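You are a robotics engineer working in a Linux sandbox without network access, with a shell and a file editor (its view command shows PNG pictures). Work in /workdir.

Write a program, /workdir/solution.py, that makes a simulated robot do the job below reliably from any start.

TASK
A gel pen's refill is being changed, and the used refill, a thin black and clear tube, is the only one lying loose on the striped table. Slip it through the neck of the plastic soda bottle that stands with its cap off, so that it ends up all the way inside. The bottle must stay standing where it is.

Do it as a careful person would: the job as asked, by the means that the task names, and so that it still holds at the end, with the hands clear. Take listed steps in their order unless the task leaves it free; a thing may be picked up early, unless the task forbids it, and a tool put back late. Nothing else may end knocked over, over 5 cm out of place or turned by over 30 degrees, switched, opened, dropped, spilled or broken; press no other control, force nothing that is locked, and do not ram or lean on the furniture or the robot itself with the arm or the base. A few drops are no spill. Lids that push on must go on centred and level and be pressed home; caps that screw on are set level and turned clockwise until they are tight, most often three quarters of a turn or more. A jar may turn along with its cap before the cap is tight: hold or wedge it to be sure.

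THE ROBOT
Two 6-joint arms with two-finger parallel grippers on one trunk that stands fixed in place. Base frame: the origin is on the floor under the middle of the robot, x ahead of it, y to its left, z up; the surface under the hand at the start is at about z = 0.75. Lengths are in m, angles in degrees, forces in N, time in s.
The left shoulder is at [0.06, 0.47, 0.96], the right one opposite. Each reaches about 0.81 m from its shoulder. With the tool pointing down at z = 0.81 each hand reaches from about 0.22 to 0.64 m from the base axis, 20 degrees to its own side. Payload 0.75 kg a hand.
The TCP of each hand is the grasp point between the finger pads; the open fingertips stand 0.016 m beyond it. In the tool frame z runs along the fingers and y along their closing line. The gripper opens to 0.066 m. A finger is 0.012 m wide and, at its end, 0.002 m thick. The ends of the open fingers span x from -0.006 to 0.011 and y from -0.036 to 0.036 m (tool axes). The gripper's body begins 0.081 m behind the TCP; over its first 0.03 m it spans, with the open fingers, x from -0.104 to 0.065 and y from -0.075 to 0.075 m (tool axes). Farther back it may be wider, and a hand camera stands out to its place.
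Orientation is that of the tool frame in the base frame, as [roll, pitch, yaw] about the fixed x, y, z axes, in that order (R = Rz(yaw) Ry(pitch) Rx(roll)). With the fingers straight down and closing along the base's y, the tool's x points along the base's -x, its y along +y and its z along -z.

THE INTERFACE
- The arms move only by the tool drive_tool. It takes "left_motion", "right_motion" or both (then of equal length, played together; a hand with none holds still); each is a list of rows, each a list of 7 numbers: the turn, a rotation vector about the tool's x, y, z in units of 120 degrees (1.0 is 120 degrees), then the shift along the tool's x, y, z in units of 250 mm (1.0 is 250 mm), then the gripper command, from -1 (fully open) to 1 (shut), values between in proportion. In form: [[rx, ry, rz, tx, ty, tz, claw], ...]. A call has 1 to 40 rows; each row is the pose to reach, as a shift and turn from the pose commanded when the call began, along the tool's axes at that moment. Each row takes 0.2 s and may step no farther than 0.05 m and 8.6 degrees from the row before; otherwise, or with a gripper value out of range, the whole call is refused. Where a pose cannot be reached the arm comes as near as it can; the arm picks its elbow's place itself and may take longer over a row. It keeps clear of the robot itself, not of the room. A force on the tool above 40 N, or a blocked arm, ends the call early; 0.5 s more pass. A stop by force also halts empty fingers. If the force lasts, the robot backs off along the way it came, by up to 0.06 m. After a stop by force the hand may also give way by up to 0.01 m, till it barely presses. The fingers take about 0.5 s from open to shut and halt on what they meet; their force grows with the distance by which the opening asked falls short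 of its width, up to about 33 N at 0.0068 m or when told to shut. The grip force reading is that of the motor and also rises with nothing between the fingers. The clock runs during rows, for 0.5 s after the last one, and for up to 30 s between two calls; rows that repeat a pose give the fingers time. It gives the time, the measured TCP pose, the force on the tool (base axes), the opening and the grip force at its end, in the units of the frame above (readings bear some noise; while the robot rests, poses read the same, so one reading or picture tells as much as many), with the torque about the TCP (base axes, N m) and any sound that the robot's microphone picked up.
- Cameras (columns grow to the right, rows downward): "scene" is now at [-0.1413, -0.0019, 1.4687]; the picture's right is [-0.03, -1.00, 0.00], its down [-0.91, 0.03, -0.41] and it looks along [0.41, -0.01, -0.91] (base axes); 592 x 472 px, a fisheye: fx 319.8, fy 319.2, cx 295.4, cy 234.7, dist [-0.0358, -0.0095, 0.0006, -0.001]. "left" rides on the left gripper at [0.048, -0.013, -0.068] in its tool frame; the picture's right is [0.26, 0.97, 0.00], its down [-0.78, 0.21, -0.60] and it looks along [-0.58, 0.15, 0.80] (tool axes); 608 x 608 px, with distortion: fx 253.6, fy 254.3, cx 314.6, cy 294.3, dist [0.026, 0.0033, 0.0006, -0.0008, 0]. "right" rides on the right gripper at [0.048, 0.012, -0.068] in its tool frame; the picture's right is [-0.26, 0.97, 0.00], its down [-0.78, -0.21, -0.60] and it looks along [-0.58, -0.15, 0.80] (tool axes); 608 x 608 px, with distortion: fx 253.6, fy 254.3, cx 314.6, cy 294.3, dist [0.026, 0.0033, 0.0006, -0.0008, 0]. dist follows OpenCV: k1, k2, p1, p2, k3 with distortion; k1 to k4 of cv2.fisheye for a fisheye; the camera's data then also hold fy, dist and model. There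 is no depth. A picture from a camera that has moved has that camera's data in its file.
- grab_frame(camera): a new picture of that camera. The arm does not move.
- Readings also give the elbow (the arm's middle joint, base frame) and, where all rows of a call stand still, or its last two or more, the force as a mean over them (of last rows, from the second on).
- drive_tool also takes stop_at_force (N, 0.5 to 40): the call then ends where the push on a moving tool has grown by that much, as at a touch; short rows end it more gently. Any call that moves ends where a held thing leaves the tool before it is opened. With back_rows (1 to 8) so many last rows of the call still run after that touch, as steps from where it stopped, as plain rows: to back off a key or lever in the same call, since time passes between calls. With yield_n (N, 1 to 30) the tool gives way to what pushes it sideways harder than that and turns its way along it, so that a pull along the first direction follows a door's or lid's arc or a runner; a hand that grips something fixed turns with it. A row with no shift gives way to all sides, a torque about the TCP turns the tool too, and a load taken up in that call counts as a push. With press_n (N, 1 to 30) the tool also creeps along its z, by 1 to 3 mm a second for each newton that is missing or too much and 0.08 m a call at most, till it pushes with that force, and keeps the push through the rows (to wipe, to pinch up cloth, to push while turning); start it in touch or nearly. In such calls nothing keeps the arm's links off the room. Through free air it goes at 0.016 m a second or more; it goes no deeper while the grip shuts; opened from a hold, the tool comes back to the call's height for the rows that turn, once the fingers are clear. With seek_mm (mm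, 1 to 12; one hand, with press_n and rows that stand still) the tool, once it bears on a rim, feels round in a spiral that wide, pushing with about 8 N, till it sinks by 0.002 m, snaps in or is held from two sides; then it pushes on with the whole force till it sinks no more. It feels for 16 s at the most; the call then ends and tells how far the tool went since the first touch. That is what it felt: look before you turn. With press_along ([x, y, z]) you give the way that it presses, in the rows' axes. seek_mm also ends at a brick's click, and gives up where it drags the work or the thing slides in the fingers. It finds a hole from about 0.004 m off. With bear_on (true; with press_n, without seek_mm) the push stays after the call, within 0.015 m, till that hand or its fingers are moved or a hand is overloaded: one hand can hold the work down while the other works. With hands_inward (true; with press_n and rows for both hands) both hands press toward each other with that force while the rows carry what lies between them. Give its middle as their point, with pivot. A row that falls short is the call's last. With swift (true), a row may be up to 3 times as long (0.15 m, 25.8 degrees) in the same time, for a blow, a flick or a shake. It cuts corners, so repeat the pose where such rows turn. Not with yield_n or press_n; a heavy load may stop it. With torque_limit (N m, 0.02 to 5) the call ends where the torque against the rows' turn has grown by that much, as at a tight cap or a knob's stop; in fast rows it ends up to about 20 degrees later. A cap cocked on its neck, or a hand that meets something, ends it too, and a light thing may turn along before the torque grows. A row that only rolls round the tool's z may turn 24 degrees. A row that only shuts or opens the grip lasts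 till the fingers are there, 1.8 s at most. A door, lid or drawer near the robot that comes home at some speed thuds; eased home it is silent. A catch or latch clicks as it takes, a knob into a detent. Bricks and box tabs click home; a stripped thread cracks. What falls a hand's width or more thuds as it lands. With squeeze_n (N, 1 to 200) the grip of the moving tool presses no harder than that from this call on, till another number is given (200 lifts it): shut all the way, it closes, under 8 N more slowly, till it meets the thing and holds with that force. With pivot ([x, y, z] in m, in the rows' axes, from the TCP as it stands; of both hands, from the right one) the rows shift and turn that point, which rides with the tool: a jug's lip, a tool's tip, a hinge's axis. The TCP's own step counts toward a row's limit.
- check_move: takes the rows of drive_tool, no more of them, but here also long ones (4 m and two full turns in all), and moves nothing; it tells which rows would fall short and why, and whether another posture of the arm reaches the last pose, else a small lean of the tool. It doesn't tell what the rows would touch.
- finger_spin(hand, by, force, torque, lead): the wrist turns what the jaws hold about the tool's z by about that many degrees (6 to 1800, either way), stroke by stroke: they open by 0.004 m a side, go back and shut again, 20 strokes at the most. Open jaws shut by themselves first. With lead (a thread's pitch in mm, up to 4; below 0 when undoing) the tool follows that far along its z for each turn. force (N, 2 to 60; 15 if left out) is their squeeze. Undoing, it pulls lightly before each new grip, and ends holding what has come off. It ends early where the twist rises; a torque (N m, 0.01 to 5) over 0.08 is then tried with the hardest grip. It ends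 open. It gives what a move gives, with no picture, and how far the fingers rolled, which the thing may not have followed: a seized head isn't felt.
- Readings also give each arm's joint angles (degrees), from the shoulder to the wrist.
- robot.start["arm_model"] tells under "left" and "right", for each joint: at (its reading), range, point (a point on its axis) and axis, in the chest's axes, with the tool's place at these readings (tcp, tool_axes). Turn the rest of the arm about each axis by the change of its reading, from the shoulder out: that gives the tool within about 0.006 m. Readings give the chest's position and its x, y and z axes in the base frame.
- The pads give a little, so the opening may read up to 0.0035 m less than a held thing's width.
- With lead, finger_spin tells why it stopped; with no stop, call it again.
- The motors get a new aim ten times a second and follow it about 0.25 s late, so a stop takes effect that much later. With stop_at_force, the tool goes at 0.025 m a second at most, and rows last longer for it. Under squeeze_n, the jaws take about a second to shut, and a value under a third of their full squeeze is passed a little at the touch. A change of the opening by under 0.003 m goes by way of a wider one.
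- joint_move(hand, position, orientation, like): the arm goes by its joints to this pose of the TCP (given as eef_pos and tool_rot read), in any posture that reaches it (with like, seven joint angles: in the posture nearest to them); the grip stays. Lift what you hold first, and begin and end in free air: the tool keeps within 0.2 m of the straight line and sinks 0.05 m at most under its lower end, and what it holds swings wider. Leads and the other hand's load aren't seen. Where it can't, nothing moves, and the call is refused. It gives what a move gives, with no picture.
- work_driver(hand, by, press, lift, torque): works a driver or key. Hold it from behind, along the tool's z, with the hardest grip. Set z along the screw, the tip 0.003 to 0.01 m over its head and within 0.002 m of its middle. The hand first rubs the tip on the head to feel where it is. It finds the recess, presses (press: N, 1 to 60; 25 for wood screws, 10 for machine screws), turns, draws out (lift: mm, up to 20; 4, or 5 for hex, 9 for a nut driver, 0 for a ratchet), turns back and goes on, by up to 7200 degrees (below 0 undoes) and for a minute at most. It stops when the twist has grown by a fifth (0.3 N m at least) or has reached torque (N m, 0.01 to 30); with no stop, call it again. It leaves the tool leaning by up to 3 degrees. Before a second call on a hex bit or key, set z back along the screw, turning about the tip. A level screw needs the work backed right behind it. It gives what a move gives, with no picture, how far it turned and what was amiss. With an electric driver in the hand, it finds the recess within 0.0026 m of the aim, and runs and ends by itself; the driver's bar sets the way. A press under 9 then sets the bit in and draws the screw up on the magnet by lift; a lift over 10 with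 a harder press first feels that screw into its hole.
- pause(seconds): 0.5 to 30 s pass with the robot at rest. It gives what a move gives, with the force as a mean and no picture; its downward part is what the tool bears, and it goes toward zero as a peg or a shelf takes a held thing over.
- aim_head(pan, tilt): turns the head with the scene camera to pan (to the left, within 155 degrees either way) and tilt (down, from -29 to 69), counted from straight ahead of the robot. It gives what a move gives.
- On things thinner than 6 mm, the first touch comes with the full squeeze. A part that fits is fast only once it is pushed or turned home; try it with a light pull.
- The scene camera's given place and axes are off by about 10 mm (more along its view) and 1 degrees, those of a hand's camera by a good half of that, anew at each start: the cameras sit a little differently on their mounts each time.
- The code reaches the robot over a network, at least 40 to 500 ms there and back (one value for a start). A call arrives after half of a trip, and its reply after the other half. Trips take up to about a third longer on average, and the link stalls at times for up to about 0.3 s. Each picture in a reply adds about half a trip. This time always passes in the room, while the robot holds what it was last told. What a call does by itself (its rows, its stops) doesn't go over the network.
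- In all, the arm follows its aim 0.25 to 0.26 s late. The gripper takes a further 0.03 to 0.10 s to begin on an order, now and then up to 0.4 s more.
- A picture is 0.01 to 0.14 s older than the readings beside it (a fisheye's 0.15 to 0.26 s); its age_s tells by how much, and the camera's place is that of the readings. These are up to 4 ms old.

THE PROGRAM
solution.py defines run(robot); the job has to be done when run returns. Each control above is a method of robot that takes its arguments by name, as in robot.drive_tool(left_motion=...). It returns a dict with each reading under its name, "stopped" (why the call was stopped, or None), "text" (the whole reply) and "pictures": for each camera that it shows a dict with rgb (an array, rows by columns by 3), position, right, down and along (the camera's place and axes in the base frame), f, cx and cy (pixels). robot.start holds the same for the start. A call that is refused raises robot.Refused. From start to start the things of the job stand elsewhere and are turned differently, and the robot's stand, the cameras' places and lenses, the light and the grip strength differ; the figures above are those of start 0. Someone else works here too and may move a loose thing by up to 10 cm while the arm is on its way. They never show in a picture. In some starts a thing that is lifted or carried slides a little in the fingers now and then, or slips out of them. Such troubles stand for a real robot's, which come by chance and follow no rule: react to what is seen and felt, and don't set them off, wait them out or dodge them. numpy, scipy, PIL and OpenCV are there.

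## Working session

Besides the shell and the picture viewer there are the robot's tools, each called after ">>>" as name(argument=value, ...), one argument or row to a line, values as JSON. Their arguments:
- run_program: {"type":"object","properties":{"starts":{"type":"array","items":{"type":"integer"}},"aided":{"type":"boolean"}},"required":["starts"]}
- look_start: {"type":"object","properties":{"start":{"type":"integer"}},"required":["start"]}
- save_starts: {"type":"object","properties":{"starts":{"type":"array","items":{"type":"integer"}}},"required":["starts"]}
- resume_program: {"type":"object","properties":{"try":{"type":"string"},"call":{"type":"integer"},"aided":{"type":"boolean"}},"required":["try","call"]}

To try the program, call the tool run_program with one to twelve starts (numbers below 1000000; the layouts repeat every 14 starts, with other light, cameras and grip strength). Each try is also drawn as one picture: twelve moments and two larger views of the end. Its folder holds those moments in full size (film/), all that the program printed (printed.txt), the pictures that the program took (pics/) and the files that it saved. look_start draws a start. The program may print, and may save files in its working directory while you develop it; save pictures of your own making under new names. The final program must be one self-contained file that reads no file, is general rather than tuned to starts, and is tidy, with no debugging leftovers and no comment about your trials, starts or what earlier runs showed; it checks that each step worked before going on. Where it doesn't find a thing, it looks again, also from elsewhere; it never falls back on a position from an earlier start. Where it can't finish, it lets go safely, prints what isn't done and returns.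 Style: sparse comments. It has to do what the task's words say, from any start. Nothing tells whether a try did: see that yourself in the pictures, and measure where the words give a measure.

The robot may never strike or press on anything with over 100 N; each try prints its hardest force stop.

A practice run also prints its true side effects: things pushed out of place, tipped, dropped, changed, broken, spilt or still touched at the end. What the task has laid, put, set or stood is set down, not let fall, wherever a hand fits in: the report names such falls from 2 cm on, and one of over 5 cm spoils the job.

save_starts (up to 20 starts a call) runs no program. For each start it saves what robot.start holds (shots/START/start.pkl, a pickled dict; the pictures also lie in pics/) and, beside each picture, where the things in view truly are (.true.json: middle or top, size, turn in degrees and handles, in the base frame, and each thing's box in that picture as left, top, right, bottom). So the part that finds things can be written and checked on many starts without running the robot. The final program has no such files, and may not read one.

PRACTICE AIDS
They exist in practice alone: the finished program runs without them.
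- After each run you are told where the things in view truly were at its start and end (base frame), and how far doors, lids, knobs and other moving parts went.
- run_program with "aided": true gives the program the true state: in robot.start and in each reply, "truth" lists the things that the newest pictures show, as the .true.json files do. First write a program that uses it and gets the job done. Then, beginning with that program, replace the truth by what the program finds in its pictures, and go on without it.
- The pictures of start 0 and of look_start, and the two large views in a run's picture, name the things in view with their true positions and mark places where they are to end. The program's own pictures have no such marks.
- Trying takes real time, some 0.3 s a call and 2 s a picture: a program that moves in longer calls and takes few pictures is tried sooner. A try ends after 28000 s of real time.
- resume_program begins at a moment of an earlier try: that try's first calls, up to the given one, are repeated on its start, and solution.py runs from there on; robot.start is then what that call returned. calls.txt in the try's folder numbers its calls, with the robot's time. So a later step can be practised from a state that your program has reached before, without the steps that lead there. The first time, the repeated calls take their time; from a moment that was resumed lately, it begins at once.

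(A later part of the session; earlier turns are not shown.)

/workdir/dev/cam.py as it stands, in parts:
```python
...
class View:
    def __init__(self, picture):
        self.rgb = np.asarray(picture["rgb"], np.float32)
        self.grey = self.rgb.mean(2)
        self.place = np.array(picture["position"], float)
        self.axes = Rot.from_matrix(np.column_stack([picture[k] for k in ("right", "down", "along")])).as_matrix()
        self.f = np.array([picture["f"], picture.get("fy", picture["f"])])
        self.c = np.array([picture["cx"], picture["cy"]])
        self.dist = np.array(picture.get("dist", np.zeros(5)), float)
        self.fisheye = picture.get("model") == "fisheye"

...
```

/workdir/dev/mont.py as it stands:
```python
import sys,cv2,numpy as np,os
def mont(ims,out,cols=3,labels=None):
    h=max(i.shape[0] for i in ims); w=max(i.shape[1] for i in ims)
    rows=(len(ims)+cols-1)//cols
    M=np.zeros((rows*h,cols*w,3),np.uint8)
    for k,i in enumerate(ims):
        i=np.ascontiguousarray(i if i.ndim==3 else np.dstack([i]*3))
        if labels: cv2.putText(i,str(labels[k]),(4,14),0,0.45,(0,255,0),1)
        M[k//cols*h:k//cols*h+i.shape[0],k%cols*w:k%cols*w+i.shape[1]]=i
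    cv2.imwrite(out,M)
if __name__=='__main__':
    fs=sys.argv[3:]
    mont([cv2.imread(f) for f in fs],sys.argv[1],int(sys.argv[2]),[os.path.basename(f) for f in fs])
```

View /workdir/view/a.png

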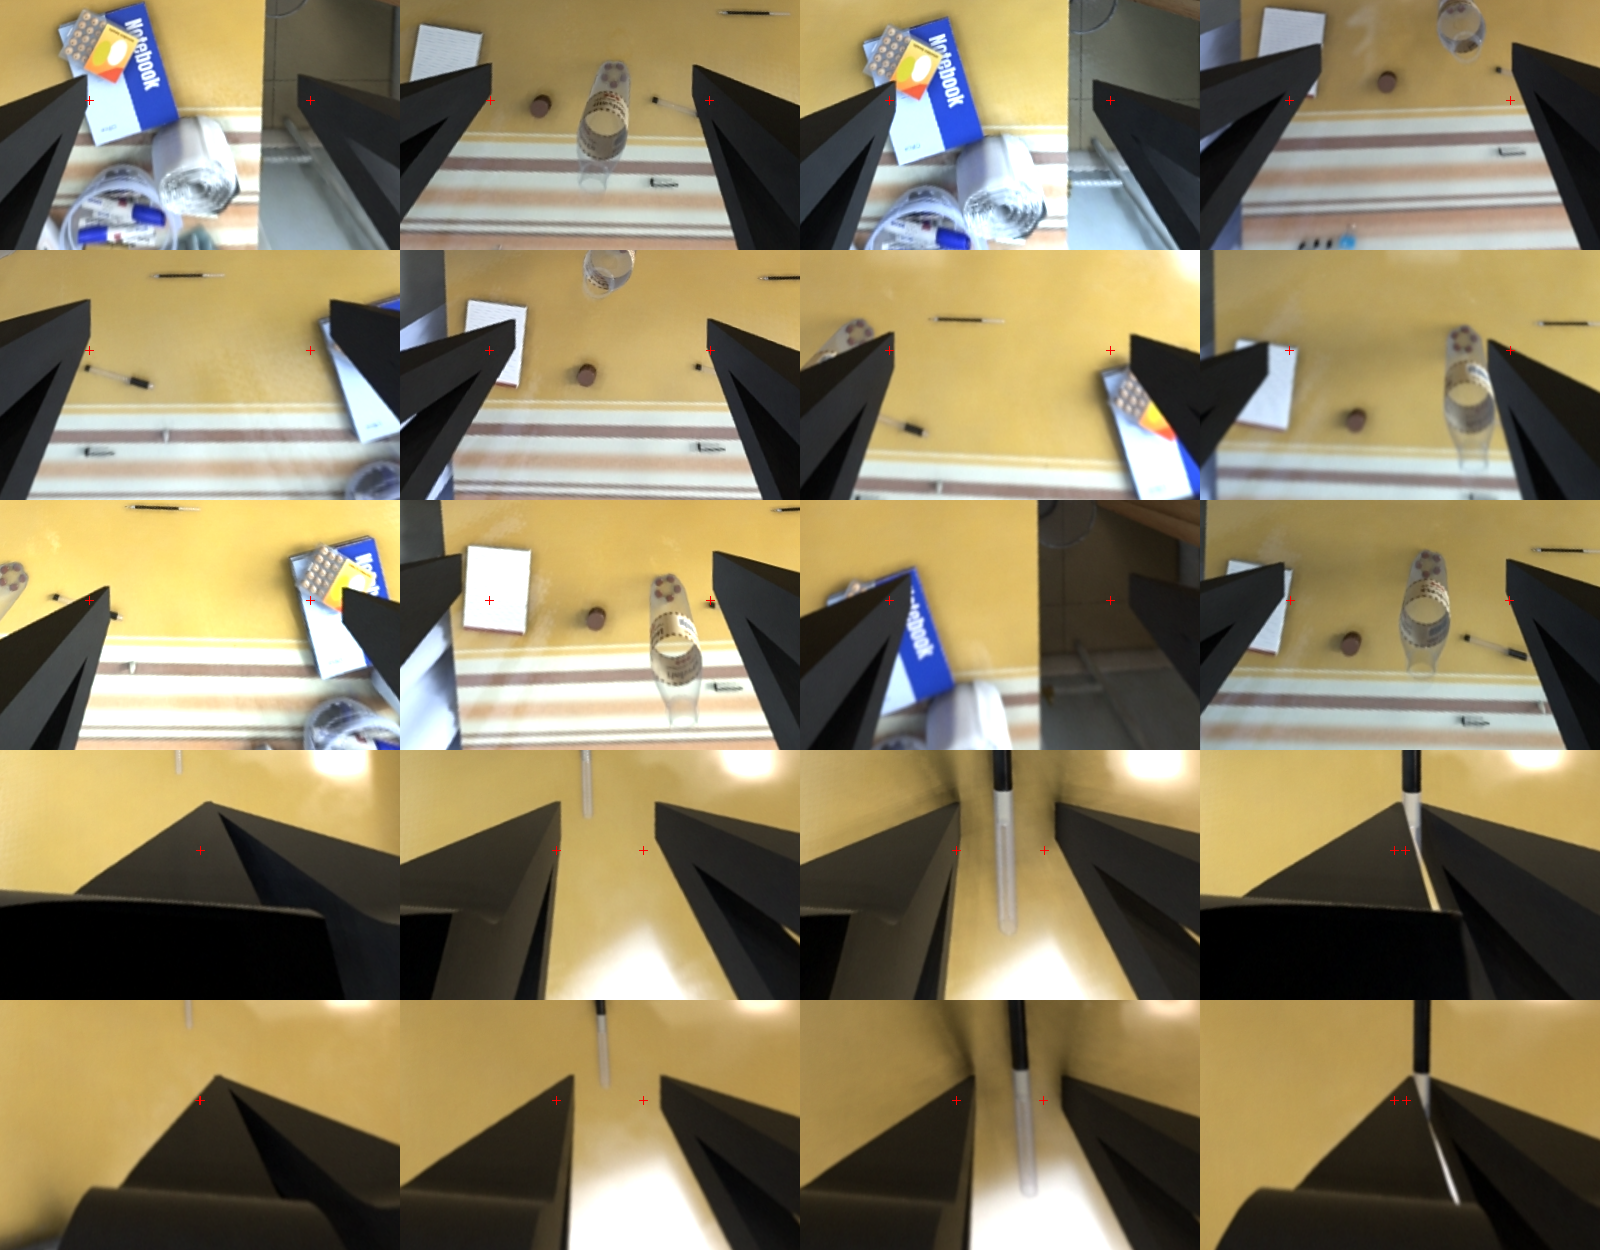

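View /workdir/view/b.png

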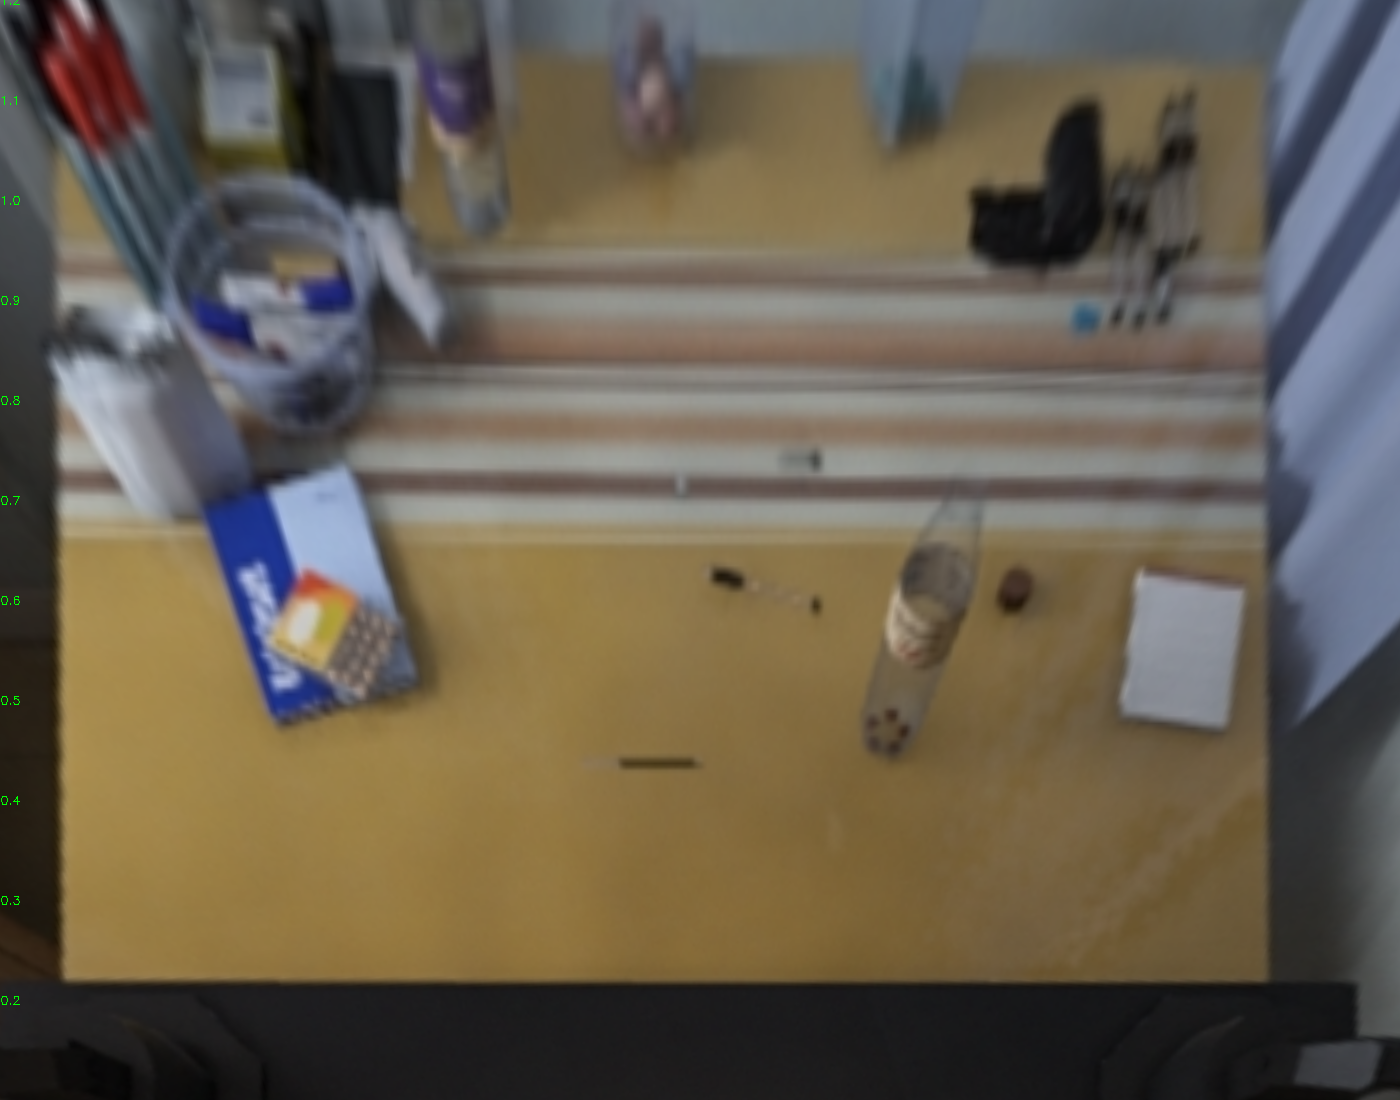

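```bash
mkdir -p /workdir/src; cd /workdir/src; cat > p0_head.py <<'EOF'
"""Slip the loose gel-pen refill through the neck of the open soda bottle.

One hand pinches the refill by its clear tail and stands it over the bottle; the
camera of the other hand watches from two sides. The clear neck hardly shows, so
the bottle's axis is taken from the dregs in its feet and its label's borders.
"""
from collections import namedtuple

import cv2
import numpy as np
from scipy.ndimage import map_coordinates, maximum_filter
from scipy.optimize import least_squares, minimize
from scipy.spatial.transform import Rotation

AHEAD, LEFT, UP = np.eye(3)
TABLE = 0.75

REFILL_RADIUS = 0.0025
NIB, BLACK, TAIL = 0.014, 0.076, 0.038

BOTTLE_HEIGHT, BOTTLE_RADIUS, MOUTH_RADIUS = 0.23, 0.03, 0.0108
FEET, FEET_RADIUS, FEET_HEIGHT = 5, 0.017, 0.003
DASHES, DASH_HEIGHTS = 25, (0.114, 0.153)

FINGER_END = 0.016
FINGER_CORNER = 0.010
PINCH = np.array([0.004, 0.0, FINGER_END - REFILL_RADIUS])
CAMERA = np.array([0.048, 0.0, -0.068])


class Setback(Exception):
    """A step did not work."""


# Geometry

def unit(v):
    v = np.asarray(v, float)
    return v / np.linalg.norm(v, axis=-1, keepdims=True)


def turn(axis, degrees):
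    x, y, z = axis
    k = np.array([[0, -z, y], [z, 0, -x], [-y, x, 0]])
    a = np.radians(degrees)
    return np.eye(3) + np.sin(a) * k + (1 - np.cos(a)) * k @ k


def angle_about(axis, a, b):
    a, b = a - axis * (a @ axis), b - axis * (b @ axis)
    return np.degrees(np.arctan2(axis @ np.cross(a, b), a @ b))


def angle_between(a, b):
    return np.degrees(np.arccos(np.clip(unit(a) @ unit(b), -1, 1)))


def wrap(degrees):
    return (degrees + 180.0) % 360.0 - 180.0


def bearing(v):
    return np.degrees(np.arctan2(v[1], v[0]))


def tool_axes(x, z):
    return np.column_stack([x, np.cross(z, x), z])


def ring(radius, height, angles):
    return np.column_stack([radius * np.cos(angles), radius * np.sin(angles), np.full(len(angles), height)])


EOF
cat > p1_vision.py <<'EOF'
# Pictures

Bar = namedtuple("Bar", "score start end")
BottleFit = namedtuple("BottleFit", "score foot axes")


class View:
    """A picture, as log brightness, with its camera's model."""

    def __init__(self, picture):
        self.colour = np.log(np.asarray(picture["rgb"], np.float32) + 12)
        self.shade = np.ascontiguousarray(self.colour[..., 1])
        self.place = np.array(picture["position"], float)
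        axes = np.column_stack([picture[k] for k in ("right", "down", "along")])
        self.axes = Rotation.from_matrix(axes).as_matrix()
        self.focal = np.array([picture["f"], picture.get("fy", picture["f"])])
        self.centre = np.array([picture["cx"], picture["cy"]])
        self.dist = np.array(picture.get("dist", np.zeros(5)), float)
        self.fisheye = picture.get("model") == "fisheye"

    def pixels(self, points):
        x, y, z = np.moveaxis((points - self.place) @ self.axes, -1, 0)
        k = self.dist
        if self.fisheye:
            r = np.hypot(x, y) + 1e-12
            t = np.arctan2(r, z)
            t2 = t * t
            s = t * (1 + t2 * (k[0] + t2 * (k[1] + t2 * (k[2] + t2 * k[3])))) / r
            u, v = x * s, y * s
        else:
            x, y = x / np.maximum(z, 1e-3), y / np.maximum(z, 1e-3)
            r2 = x * x + y * y
            s = 1 + r2 * (k[0] + r2 * (k[1] + r2 * k[4]))
            u = x * s + 2 * k[2] * x * y + k[3] * (r2 + 2 * x * x)
            v = y * s + 2 * k[3] * x * y + k[2] * (r2 + 2 * y * y)
        return np.stack([u, v], -1) * self.focal + self.centre

    def at(self, points, image=None):
        """The picture's values at these points in space; NaN outside it."""
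        u, v = np.moveaxis(self.pixels(points), -1, 0)
        return map_coordinates(self.shade if image is None else image, [v, u], order=1, cval=np.nan)

    def pixel_size(self, point):
        return np.linalg.norm(point - self.place) / self.focal[0]


def grid(middle, rows, columns, half_rows, half_columns, step):
    a = np.arange(-round(half_rows / step), round(half_rows / step) + 1) * step
    b = np.arange(-round(half_columns / step), round(half_columns / step) + 1) * step
    return middle + a[:, None, None] * rows + b[None, :, None] * columns


def shifted(image, rows, columns):
    shift = np.float32([[1, 0, -columns], [0, 1, -rows]])
    return cv2.warpAffine(image, shift, image.shape[::-1], borderMode=cv2.BORDER_REPLICATE)


def peaks(score, spacing, count):
    found = np.argwhere((score == maximum_filter(score, spacing)) & (score > 0))
    return [tuple(p) for p in found[np.argsort(-score[tuple(found.T)])[:count]]]


def darkness(view, points, across):
    """How much darker a line of the refill's width is than both of its sides."""
    side = REFILL_RADIUS + 0.001 + 1.8 * view.pixel_size(points.reshape(-1, 3).mean(0))
    core = np.mean([view.at(points + across * d) for d in (-0.0015, 0, 0.0015)], 0)
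    sides = np.minimum(view.at(points + across * side), view.at(points - across * side))
    return np.nan_to_num(np.clip(sides - core, -0.3, 1.5))


def trace_bar(view, middle, along, normal, length):
    """Fit a roughly known dark bar in the plane with this normal, and find its ends."""
    across = np.cross(normal, along)
    offsets = np.linspace(-0.004, 0.004, 25)
    share = np.linspace(0, 1, 40)
    first, last = (o.ravel() for o in np.meshgrid(offsets, offsets))
    sideways = np.outer(first, 1 - share) + np.outer(last, share)
    lines = middle + (share[:, None] - 0.5) * length * along + sideways[..., None] * across
    score = darkness(view, lines, across).mean(1)
    weight = np.maximum(score - 0.85 * score.max(), 1e-9)
    first, last = np.average(first, weights=weight), np.average(last, weights=weight)
    middle, along = middle + across * (first + last) / 2, unit(along * length + across * (last - first))

    places = np.arange(-0.09, 0.09, 0.0005)
    profile = darkness(view, middle + places[:, None] * along, across)
    level = np.median(profile[np.abs(places) < length / 2])
    total = np.cumsum(np.minimum(profile, level) - level / 2)
    half = len(places) // 2
    start, end = places[np.argmin(total[:half])], places[half + np.argmax(total[half:])]
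    return Bar(level, middle + start * along, middle + end * along)


def find_bars(view, middle, along, normal, extent, length, sweep=90, count=5):
    """Thin dark bars of about this length in a plane, the best first."""
    across = np.cross(normal, along)
    step = np.clip(0.8 * view.pixel_size(middle), 0.0008, 0.002)
    points = grid(middle, along, across, *extent, step)
    patch = cv2.GaussianBlur(view.at(points), (0, 0), 0.0009 / step)
    side = (REFILL_RADIUS + 0.001 + 1.8 * view.pixel_size(middle)) / step
    third = length / 3 / step
    best, best_angle = np.zeros_like(patch), np.zeros_like(patch)
    for angle in np.radians(np.arange(-sweep, sweep + 1, 3)):
        c, s = np.cos(angle), np.sin(angle)
        sides = np.minimum(shifted(patch, -s * side, c * side), shifted(patch, s * side, -c * side))
        ridge = np.nan_to_num(np.clip(sides - patch, -0.3, 1.5))
        piece = np.mean([shifted(ridge, c * d, s * d) for d in np.linspace(-0.42, 0.42, 6) * third], 0)
        pieces = [shifted(piece, c * d, s * d) for d in (-third, 0, third)]
        beyond = [shifted(piece, c * d, s * d) for d in np.array([-1, 1]) * 0.9 * BLACK / step]
        score = (np.min(pieces, 0) + np.mean(pieces, 0)) / 2 - np.maximum(np.mean(beyond, 0), 0)
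        best_angle[score > best] = angle
        best = np.maximum(best, score)
    return [trace_bar(view, points[p], along * np.cos(best_angle[p]) + across * np.sin(best_angle[p]), normal, length)
            for p in peaks(best, int(0.03 / step), count)]


def tail_first(view, bar):
    """The bar, turned so that it starts at the clear tail."""
    def pallor(end, outward):
        line = end + np.linspace(NIB + 0.004, TAIL - 0.004, 20)[:, None] * outward
        side = np.cross(UP, outward) * (2 * REFILL_RADIUS + 2 * view.pixel_size(end))
        blue = view.colour[..., 2] - view.colour[..., 0]
        seen = 0.0
        for image in (blue, view.shade):
            step = view.at(line, image) - (view.at(line + side, image) + view.at(line - side, image)) / 2
            seen += abs(np.median(np.nan_to_num(step)))
        return seen

    along = unit(bar.end - bar.start)
    if pallor(bar.start, -along) >= pallor(bar.end, along):
        return bar
    return Bar(bar.score, bar.end, bar.start)


def find_lying_refill(view, middle, extent):
    """The refill's black part on the table, from tail to nib, or None."""
    middle = np.array([middle[0], middle[1], TABLE + REFILL_RADIUS])
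    for bar in find_bars(view, middle, AHEAD, UP, extent, 0.9 * BLACK):
        if bar.score > 0.15 and 0.72 < np.linalg.norm(bar.end - bar.start) / BLACK < 1.3:
            return tail_first(view, bar)
    return None


def find_feet(view, middle, extent, count=3):
    """Places on the table with five dark spots in a ring, as (score, place), the best first."""
    step = 0.0015
    points = grid(np.array([middle[0], middle[1], TABLE + FEET_HEIGHT]), AHEAD, LEFT, *extent, step)
    redness = view.colour[..., 0] - view.colour[..., 1]
    patch = cv2.GaussianBlur(view.at(points, view.shade - redness), (0, 0), 1.2)
    angles = np.radians(np.arange(0, 360, 12))
    on_ring = [shifted(patch, x, y) for x, y, _ in ring(FEET_RADIUS / step, 0, angles)]
    outside = [shifted(patch, x, y) for x, y, _ in ring(1.75 * FEET_RADIUS / step, 0, angles)]
    period = len(angles) // FEET
    best = np.zeros_like(patch)
    for phase in range(period):
        spots = [np.min([patch, outside[i], on_ring[i - period // 2], on_ring[(i + period // 2) % len(angles)]], 0)
                 - on_ring[i] for i in range(phase, len(angles), period)]
        best = np.maximum(best, np.nan_to_num(np.sort(spots, 0)[:3].clip(0).mean(0)))
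    return [(best[p], points[p] - UP * FEET_HEIGHT) for p in peaks(best, 21, count)]


def fit_bottle(view, foot):
    """The bottle's pose in the view's frame, from its feet and the dashed borders of its label."""
    facing = np.radians(bearing(view.place - foot))
    arc = np.radians(np.linspace(-64.8, 64.8, 37))
    taper = np.cos(arc)
    angles = np.array([facing + arc, facing + np.pi + arc] * 2)
    borders = np.array([ring(BOTTLE_RADIUS, h, a) for h, a in zip(np.repeat(DASH_HEIGHTS, 2), angles)])
    wave = taper * np.exp(1j * DASHES * angles) / taper.sum()
    around = np.linspace(0, 2 * np.pi, 40, endpoint=False)
    feet = np.array([ring(FEET_RADIUS + d, FEET_HEIGHT, around) for d in (-0.003, 0, 0.003)])
    dregs = 2 * view.colour[..., 0] - 3 * view.colour[..., 1]

    def pose(x):
        """x: shift of the foot (mm), range (per cent) and lean (degrees)."""
        x = np.atleast_2d(x)
        flat = np.zeros((len(x), 1))
        origin = view.place + (foot + np.hstack([x[:, :2], flat]) / 1000 - view.place) * (1 + x[:, 2:3] / 100)
        return origin, Rotation.from_rotvec(np.hstack([x[:, 3:], flat]), degrees=True).as_matrix()

    def dashes(origin, axes):
        values = np.nan_to_num(view.at(origin[:, None, None] + np.einsum("nij,akj->naki", axes, borders)))
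        values = values - (np.roll(values, 2, -1) + np.roll(values, -2, -1)) / 2
        values[..., [0, 1, -2, -1]] = 0
        spread = np.sqrt(np.average(values**2, -1, taper) + 0.04**2)
        return np.sqrt(2) * (values * wave).sum(-1) / spread

    def cost(x):
        origin, axes = pose(x)
        spots = np.nan_to_num(view.at(origin[0] + feet @ axes[0].T, dregs)).mean(0)
        in_ring = np.sqrt(2) * abs(np.mean(spots * np.exp(1j * FEET * around))) / (spots.std() + 0.05)
        return -abs(dashes(origin, axes).mean()) - 0.7 * in_ring

    leans = np.arange(-10, 10.1, 0.5)
    guesses = np.array([(0, 0, s, a, b) for s in np.arange(-7.5, 8, 2.5) for a in leans for b in leans])
    match = np.abs(dashes(*pose(guesses))).mean(1)
    fits = [minimize(cost, x, method="Nelder-Mead",
                     options={"initial_simplex": np.vstack([x, x + np.diag([1, 1, 1, 0.4, 0.4])]),
                              "xatol": 0.02, "fatol": 1e-4})
            for x in guesses[np.argsort(-match)[:5]]]
    origin, axes = pose(min(fits, key=lambda fit: fit.fun).x)
    return BottleFit(abs(dashes(origin, axes).mean()), origin[0], axes[0])


def find_bottle(view, near, reach):
    """The bottle in a close view, within reach of a place, or None."""
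    for _, foot in find_feet(view, near, (reach, reach)):
        fit = fit_bottle(view, foot)
        if fit.score > 0.5:
            return fit
    return None


def fingertip_offset(view, position, axes, gap):
    """How far from their true place the fingertips show, in tool axes, and their contrast."""
    step = 0.0004
    corner = position + axes @ [FINGER_CORNER, 0, FINGER_END]
    points = grid(corner, axes[:, 0], axes[:, 1], 0.03, 0.03 + gap / 2, step)
    patch = cv2.GaussianBlur(np.nan_to_num(view.at(points)), (0, 0), 0.8)
    offsets = (points - corner) @ axes
    best = (0.0, np.zeros(3))
    for scale in np.arange(0.86, 1.17, 0.03):
        edges = []
        for sign in (-1, 1):
            def probe(x, y):
                return shifted(patch, x / step, sign * (scale * gap / 2 + y) / step)

            edges.append(np.mean([probe(-d, -0.0007) - probe(-d, 0.0007) for d in (0.001, 0.003, 0.005, 0.007)], 0))
            edges.append(np.mean([probe(0.0012 - 0.37 * d, d) - probe(-0.0008 - 0.37 * d, d)
                                  for d in (0.001, 0.003, 0.005, 0.007)], 0))
        score = (np.min(edges, 0) + np.mean(edges, 0)) / 2 * (np.abs(offsets).max(-1) < 0.016)
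        at = np.unravel_index(np.argmax(score), score.shape)
        best = max(best, (score[at], offsets[at]), key=lambda b: b[0])
    return best[1], best[0]


EOF
cd /workdir/dev; cat > tv1.py <<'EOF'
exec(open('/workdir/src/p0_head.py').read()+open('/workdir/src/p1_vision.py').read())
import pickle,json,time
np.set_printoptions(precision=3,suppress=True,linewidth=200)
for s in range(20):
    d=pickle.load(open(f'../shots/{s}/start.pkl','rb'))
    T={o['name']:o for c in ('scene','left','right') for o in json.load(open(f'../shots/{s}/pics/000_{c}.true.json'))['things']}
    v=View(d['pictures']['scene']); t0=time.time()
    bars=find_bars(v,np.array([0.47,0,0.7525]),AHEAD,UP,(0.27,0.45),0.9*BLACK)
    b=tail_first(v,bars[0]); u=unit(b.end-b.start); t1=time.time()
    f=find_feet(v,[0.47,0],(0.27,0.45))
    print(s,'refill',((b.start+b.end)/2-u*0.012-T['old refill']['centre'])[:2],round(bearing(u)),[(round(float(x.score),2),round(np.linalg.norm(x.end-x.start)*1000)) for x in bars[:3]],'feet',(f[0][1]-T['soda bottle']['centre'])[:2],np.array([x[0] for x in f]),round(t1-t0,1),round(time.time()-t1,1))
    for a in ('left','right'):
        o,c=fingertip_offset(View(d['pictures'][a]),np.array(d[a+'_eef_pos']),Rotation.from_euler('xyz',d[a+'_tool_rot'],degrees=True).as_matrix(),d[a+'_finger_gap'])
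        print('      ',a,(o*1000)[:2],round(float(c),2),end='')
    print()
EOF
python3 tv1.py
```

```text
0 refill [ 0.397 -0.307] 177 [(1.36, 59), (0.73, 95), (0.53, 73)] feet [-0.026 -0.003] [0.222 0.037 0.036] 0.3 0.2
       left [-2.  -2.4] 0.68       right [ 1.2 -2.4] 0.88
1 refill [0.012 0.01 ] -90 [(0.63, 73), (0.3, 103), (0.24, 108)] feet [0.011 0.004] [0.254 0.044 0.039] 0.3 0.2
       left [-3.6 -2. ] 0.88       right [7.6 4.8] 0.76
2 refill [0.017 0.024] -91 [(0.68, 75), (0.28, 104), (0.36, 37)] feet [0.009 0.023] [0.318 0.033 0.029] 0.6 0.3
       left [5.6 2.8] 0.77       right [-0.4  3.2] 1.07
3 refill [ 0.301 -0.288] -174 [(1.21, 52), (0.78, 75), (0.66, 90)] feet [ 0.006 -0.01 ] [0.369 0.127 0.045] 0.5 0.2
       left [-4.8  3.6] 1.0       right [-7.2 -6.8] 0.86
4 refill [0.024 0.015] -90 [(0.75, 75), (0.41, 38), (0.46, 53)] feet [0.022 0.011] [0.394 0.032 0.032] 0.5 0.2
       left [-5.6  7.6] 0.91       right [ 5.6 -3.2] 0.73
5 refill [0.016 0.016] -90 [(0.55, 75), (0.63, 115), (0.35, 132)] feet [0.014 0.013] [0.238 0.055 0.046] 0.6 0.2
       left [-1.2  5.6] 0.29       right [ 2.4 -1.6] 0.91
6 refill [0.001 0.023] -90 [(0.52, 76), (0.29, 39), (0.24, 107)] feet [0.002 0.017] [0.156 0.031 0.024] 0.4 0.2
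       left [1.2 0.4] 0.37       right [-6.   0.8] 1.04
7 refill [ 0.006 -0.004] -89 [(0.56, 74), (0.54, 90), (0.4, 126)] feet [ 0.008 -0.008] [0.122 0.044 0.039] 0.5 0.2
       left [ 5.6 -6.4] 0.73       right [-7.6 -4. ] 0.78
8 refill [0.374 0.063] -179 [(1.17, 54), (0.58, 73), (0.59, 118)] feet [-0.002 -0.025] [0.239 0.043 0.039] 0.5 0.2
       left [ 0.4 -2.4] 0.89       right [10.4  1.6] 0.79
9 refill [-0.005 -0.01 ] -89 [(0.45, 74), (0.23, 37), (0.27, 138)] feet [-0.005 -0.011] [0.269 0.07  0.034] 0.4 0.2
       left [ 3.2 -2.8] 0.96       right [1.2 2.8] 0.86
10 refill [0.374 0.024] -177 [(0.91, 52), (0.63, 73), (-0.04, 1)] feet [ 0.032 -0.01 ] [0.262 0.031 0.024] 0.4 0.2
       left [ 3.2 -3.2] 0.92       right [ 4.4 -1.2] 0.89
11 refill [-0.004 -0.003] -89 [(0.67, 72), (0.2, 47), (0.27, 37)] feet [-0.001 -0.004] [0.233 0.043 0.037] 0.4 0.2
       left [6.8 1.2] 0.87       right [-0.4 -2.4] 0.95
12 refill [-0.016  0.005] -89 [(0.47, 80), (0.28, 94), (0.24, 109)] feet [-0.01   0.003] [0.122 0.032 0.03 ] 0.4 0.2
       left [-0.4  4. ] 0.71       right [-1.6  4.8] 1.04
13 refill [ 0.023 -0.004] -89 [(0.68, 76), (0.6, 131), (0.17, 36)] feet [ 0.02  -0.015] [0.307 0.067 0.044] 0.5 0.2
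       left [4.4 0.8] 0.55       right [-4.  -1.2] 0.93
14 refill [0.413 0.064] 179 [(1.16, 64), (0.68, 72), (0.34, 53)] feet [-0.005 -0.005] [0.307 0.041 0.039] 0.4 0.2
       left [-2.4  4. ] 0.86       right [-6.4 -3.2] 0.89
15 refill [ 0.011 -0.007] -90 [(0.6, 77), (0.24, 55), (0.13, 36)] feet [ 0.01  -0.013] [0.23  0.047 0.038] 0.4 0.2
       left [-2.4  3.2] 0.45       right [2.4 1.6] 0.77
16 refill [ 0.355 -0.227] -168 [(0.86, 52), (1.15, 56), (0.61, 76)] feet [0.012 0.007] [0.263 0.037 0.028] 0.4 0.2
       left [-6.8 -5.2] 0.97       right [-6.  -0.4] 0.96
17 refill [0.275 0.154] -173 [(1.24, 47), (0.91, 52), (0.65, 73)] feet [ 0.01  -0.007] [0.27  0.049 0.035] 0.4 0.2
       left [-3.6  0.4] 0.74       right [ 2.4 -5.6] 0.91
18 refill [-0.013 -0.005] -88 [(0.73, 74), (0.97, 54), (0.34, 38)] feet [-0.008 -0.004] [0.315 0.03  0.023] 0.5 0.2
       left [-2.  -1.2] 0.95       right [-1.6 10. ] 1.19
19 refill [0.308 0.069] 173 [(1.2, 50), (0.56, 52), (0.62, 71)] feet [-0.007  0.002] [0.266 0.04  0.036] 0.4 0.2
       left [-5.6  0.8] 0.89       right [-5.6  7.2] 0.89
```

```bash
cd /workdir/dev; cat > tv2.py <<'EOF'
exec(open('/workdir/src/p0_head.py').read()+open('/workdir/src/p1_vision.py').read())
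import pickle,json,time
from mont import mont
np.set_printoptions(precision=3,suppress=True,linewidth=200)
ims=[]
for run in ('004_start2','004_start5'):
  L=pickle.load(open(f'../runs/{run}/log.pkl','rb'))
  T={}
  for tag,r,c in L:
    tr=r.get('truth'); tr=tr['things'] if isinstance(tr,dict) else tr or []
    T.update({o['name']:o for o in tr})
    if not tag.startswith('grab right view'): continue
    v=View(r['pictures']['right']); B=np.array(T['soda bottle']['centre'])*[1,1,0]+UP*0.75
    t0=time.time()
    ff=find_feet(v,B,(0.12,0.12))
    if not ff: continue
    fits=[fit_bottle(v,f[1]) for f in ff[:2]]; fit=fits[0]
    print(run,tag,np.array([f[0] for f in ff]),np.array([f.score for f in fits]),(fit.foot-B)*1000,np.degrees(fit.axes[:2,2]),round(time.time()-t0,1),end=' ')
    p0=v.place
    v.place=B+fit.axes.T@(v.place-fit.foot); v.axes=fit.axes.T@v.axes
    print('cam',(v.place-p0)*1000)
    n=unit((v.place-B)*[1,1,0]); lat=np.cross(UP,n)
    c=np.array(T['old refill']['centre'])
    bars=find_bars(v,c,-UP,n,(0.09,0.05),0.9*BLACK,30)
    print('    ',[(round(float(x.score),2),round(np.linalg.norm(x.end-x.start)*1000,1),round(((x.start+unit(x.end-x.start)*0.026)-c)@lat*1000,1),round((x.end[2]-c[2])*1000,1)) for x in bars[:2]])
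    P=grid(B+UP*0.19,-UP,lat,0.21,0.045,0.0005)
    im=np.nan_to_num(np.stack([np.exp(v.at(P,v.colour[...,i]))-12 for i in (2,1,0)],-1)*1.3).clip(0,255).astype(np.uint8).copy()
    def onp(Q):
        d=Q-v.place; Q=v.place+d*(((B-v.place)@n)/(d@n))[:,None]; Q=Q-P[0,0]
        return np.c_[Q@lat,-Q[:,2]]/0.0005
    for r_,h in ((0.017,0.003),(0.03,0.114),(0.03,0.153),(0.0165,0.213),(0.0125,0.23)):
        for q in onp(B+ring(r_,h,np.linspace(0,2*np.pi,13)+np.radians(bearing(n)))): cv2.circle(im,(int(round(q[0])),int(round(q[1]))),0,(0,0,255),2)
    for q in onp(np.array([bars[0].start,bars[0].end])): cv2.circle(im,(int(round(q[0])),int(round(q[1]))),1,(0,255,0),2)
    ims.append(im)
mont(ims,'../view/a.png',12)
EOF
python3 tv2.py
```

```text
004_start2 grab right view -45 20 [0.408 0.186 0.167] [0.859 0.36 ] [ -6.191   0.979 -15.395] [ 2.099 -0.285] 1.3 cam [-5.635  0.626  7.844]
     [(1.5, np.float64(74.0), np.float64(0.4), np.float64(-46.3)), (-0.01, np.float64(0.5), np.float64(38.7), np.float64(-89.7))]
004_start2 grab right view -45 35 [0.325 0.101 0.051] [0.935 0.402] [-11.114   7.551 -14.135] [ 2.066 -0.946] 1.2 cam [-2.375 -1.372  7.364]
     [(1.5, np.float64(73.5), np.float64(0.5), np.float64(-46.7)), (-0.01, np.float64(0.5), np.float64(-34.4), np.float64(-89.6))]
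004_start2 grab right view 0 25 [0.361 0.192 0.186] [0.931 0.328] [-3.984 20.346 -3.086] [ 0.946 -2.428] 1.1 cam [-1.276 -6.838  7.24 ]
     [(1.29, np.float64(67.5), np.float64(-0.2), np.float64(-42.3)), (0.52, np.float64(97.5), np.float64(32.6), np.float64(-34.1))]
004_start2 grab right view 45 35 [0.293 0.108 0.106] [0.893 0.285] [-4.106 25.783  3.439] [-0.09 -3.42] 1.2 cam [ 4.689 -3.586  9.32 ]
     [(0.77, np.float64(70.5), np.float64(1.0), np.float64(-51.4)), (0.36, np.float64(40.0), np.float64(1.7), np.float64(-19.2))]
004_start2 grab right view 45 20 [0.343 0.035 0.016] [0.875 0.47 ] [ 3.338 24.228  6.029] [-0.647 -3.176] 1.0 cam [ 0.17  -6.997  6.304]
     [(0.84, np.float64(48.0), np.float64(1.0), np.float64(-46.8)), (0.15, np.float64(38.5), np.float64(-23.7), np.float64(-105.5))]
004_start2 grab right view 45 5 [0.026 0.023 0.019] [0.498 0.523] [32.608 33.435 18.579] [-9.761 -9.764] 1.3 cam [11.17  10.354 18.516]
     [(0.63, np.float64(44.5), np.float64(-22.3), np.float64(-77.2)), (-0.09, np.float64(0.5), np.float64(17.4), np.float64(-43.8))]
004_start5 grab right view -45 20 [0.209 0.169 0.09 ] [0.455 0.566] [44.549 22.884  6.803] [-0.618 -6.363] 1.1 cam [-40.859  15.085  -0.389]
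     [(-0.02, np.float64(0.5), np.float64(40.4), np.float64(-74.3)), (0.04, np.float64(67.5), np.float64(-3.7), np.float64(-42.4))]
004_start5 grab right view -45 35 [0.127 0.092 0.036] [0.475 0.892] [-34.067  -1.221 -33.444] [-6.477  3.134] 1.2 cam [ 84.935 -23.393  39.764]
     [(0.1, np.float64(53.5), np.float64(18.3), np.float64(-15.2)), (0.04, np.float64(45.0), np.float64(17.7), np.float64(-87.6))]
004_start5 grab right view 0 25 [0.366 0.093 0.083] [0.88  0.324] [-0.013 -1.628  0.52 ] [ 0.155 -0.905] 1.1 cam [-0.975  7.387  1.911]
     [(0.7, np.float64(99.5), np.float64(41.8), np.float64(0.8)), (-0.01, np.float64(0.5), np.float64(25.8), np.float64(-89.6))]
004_start5 grab right view 45 35 [0.404 0.08  0.056] [0.799 0.332] [ 3.386 -3.475  2.987] [ 0.293 -0.408] 1.2 cam [-5.468  6.372 -1.119]
     [(0.53, np.float64(77.5), np.float64(0.6), np.float64(-51.2)), (0.09, np.float64(17.5), np.float64(-10.9), np.float64(46.6))]
004_start5 grab right view 45 20 [0.318 0.013 0.009] [0.638 0.579] [ 3.627 -0.521  1.283] [0.5   0.282] 1.0 cam [-6.578 -1.146 -3.171]
     [(0.86, np.float64(73.0), np.float64(1.2), np.float64(-44.5)), (0.12, np.float64(161.0), np.float64(38.8), np.float64(1.9))]
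004_start5 grab right view 45 5 [0.324 0.037 0.01 ] [0.688 0.45 ] [2.942 0.105 3.529] [0.638 0.239] 1.3 cam [-6.06  -1.273 -5.378]
     [(1.5, np.float64(55.0), np.float64(2.4), np.float64(-44.8)), (0.14, np.float64(73.0), np.float64(29.7), np.float64(41.1))]
```

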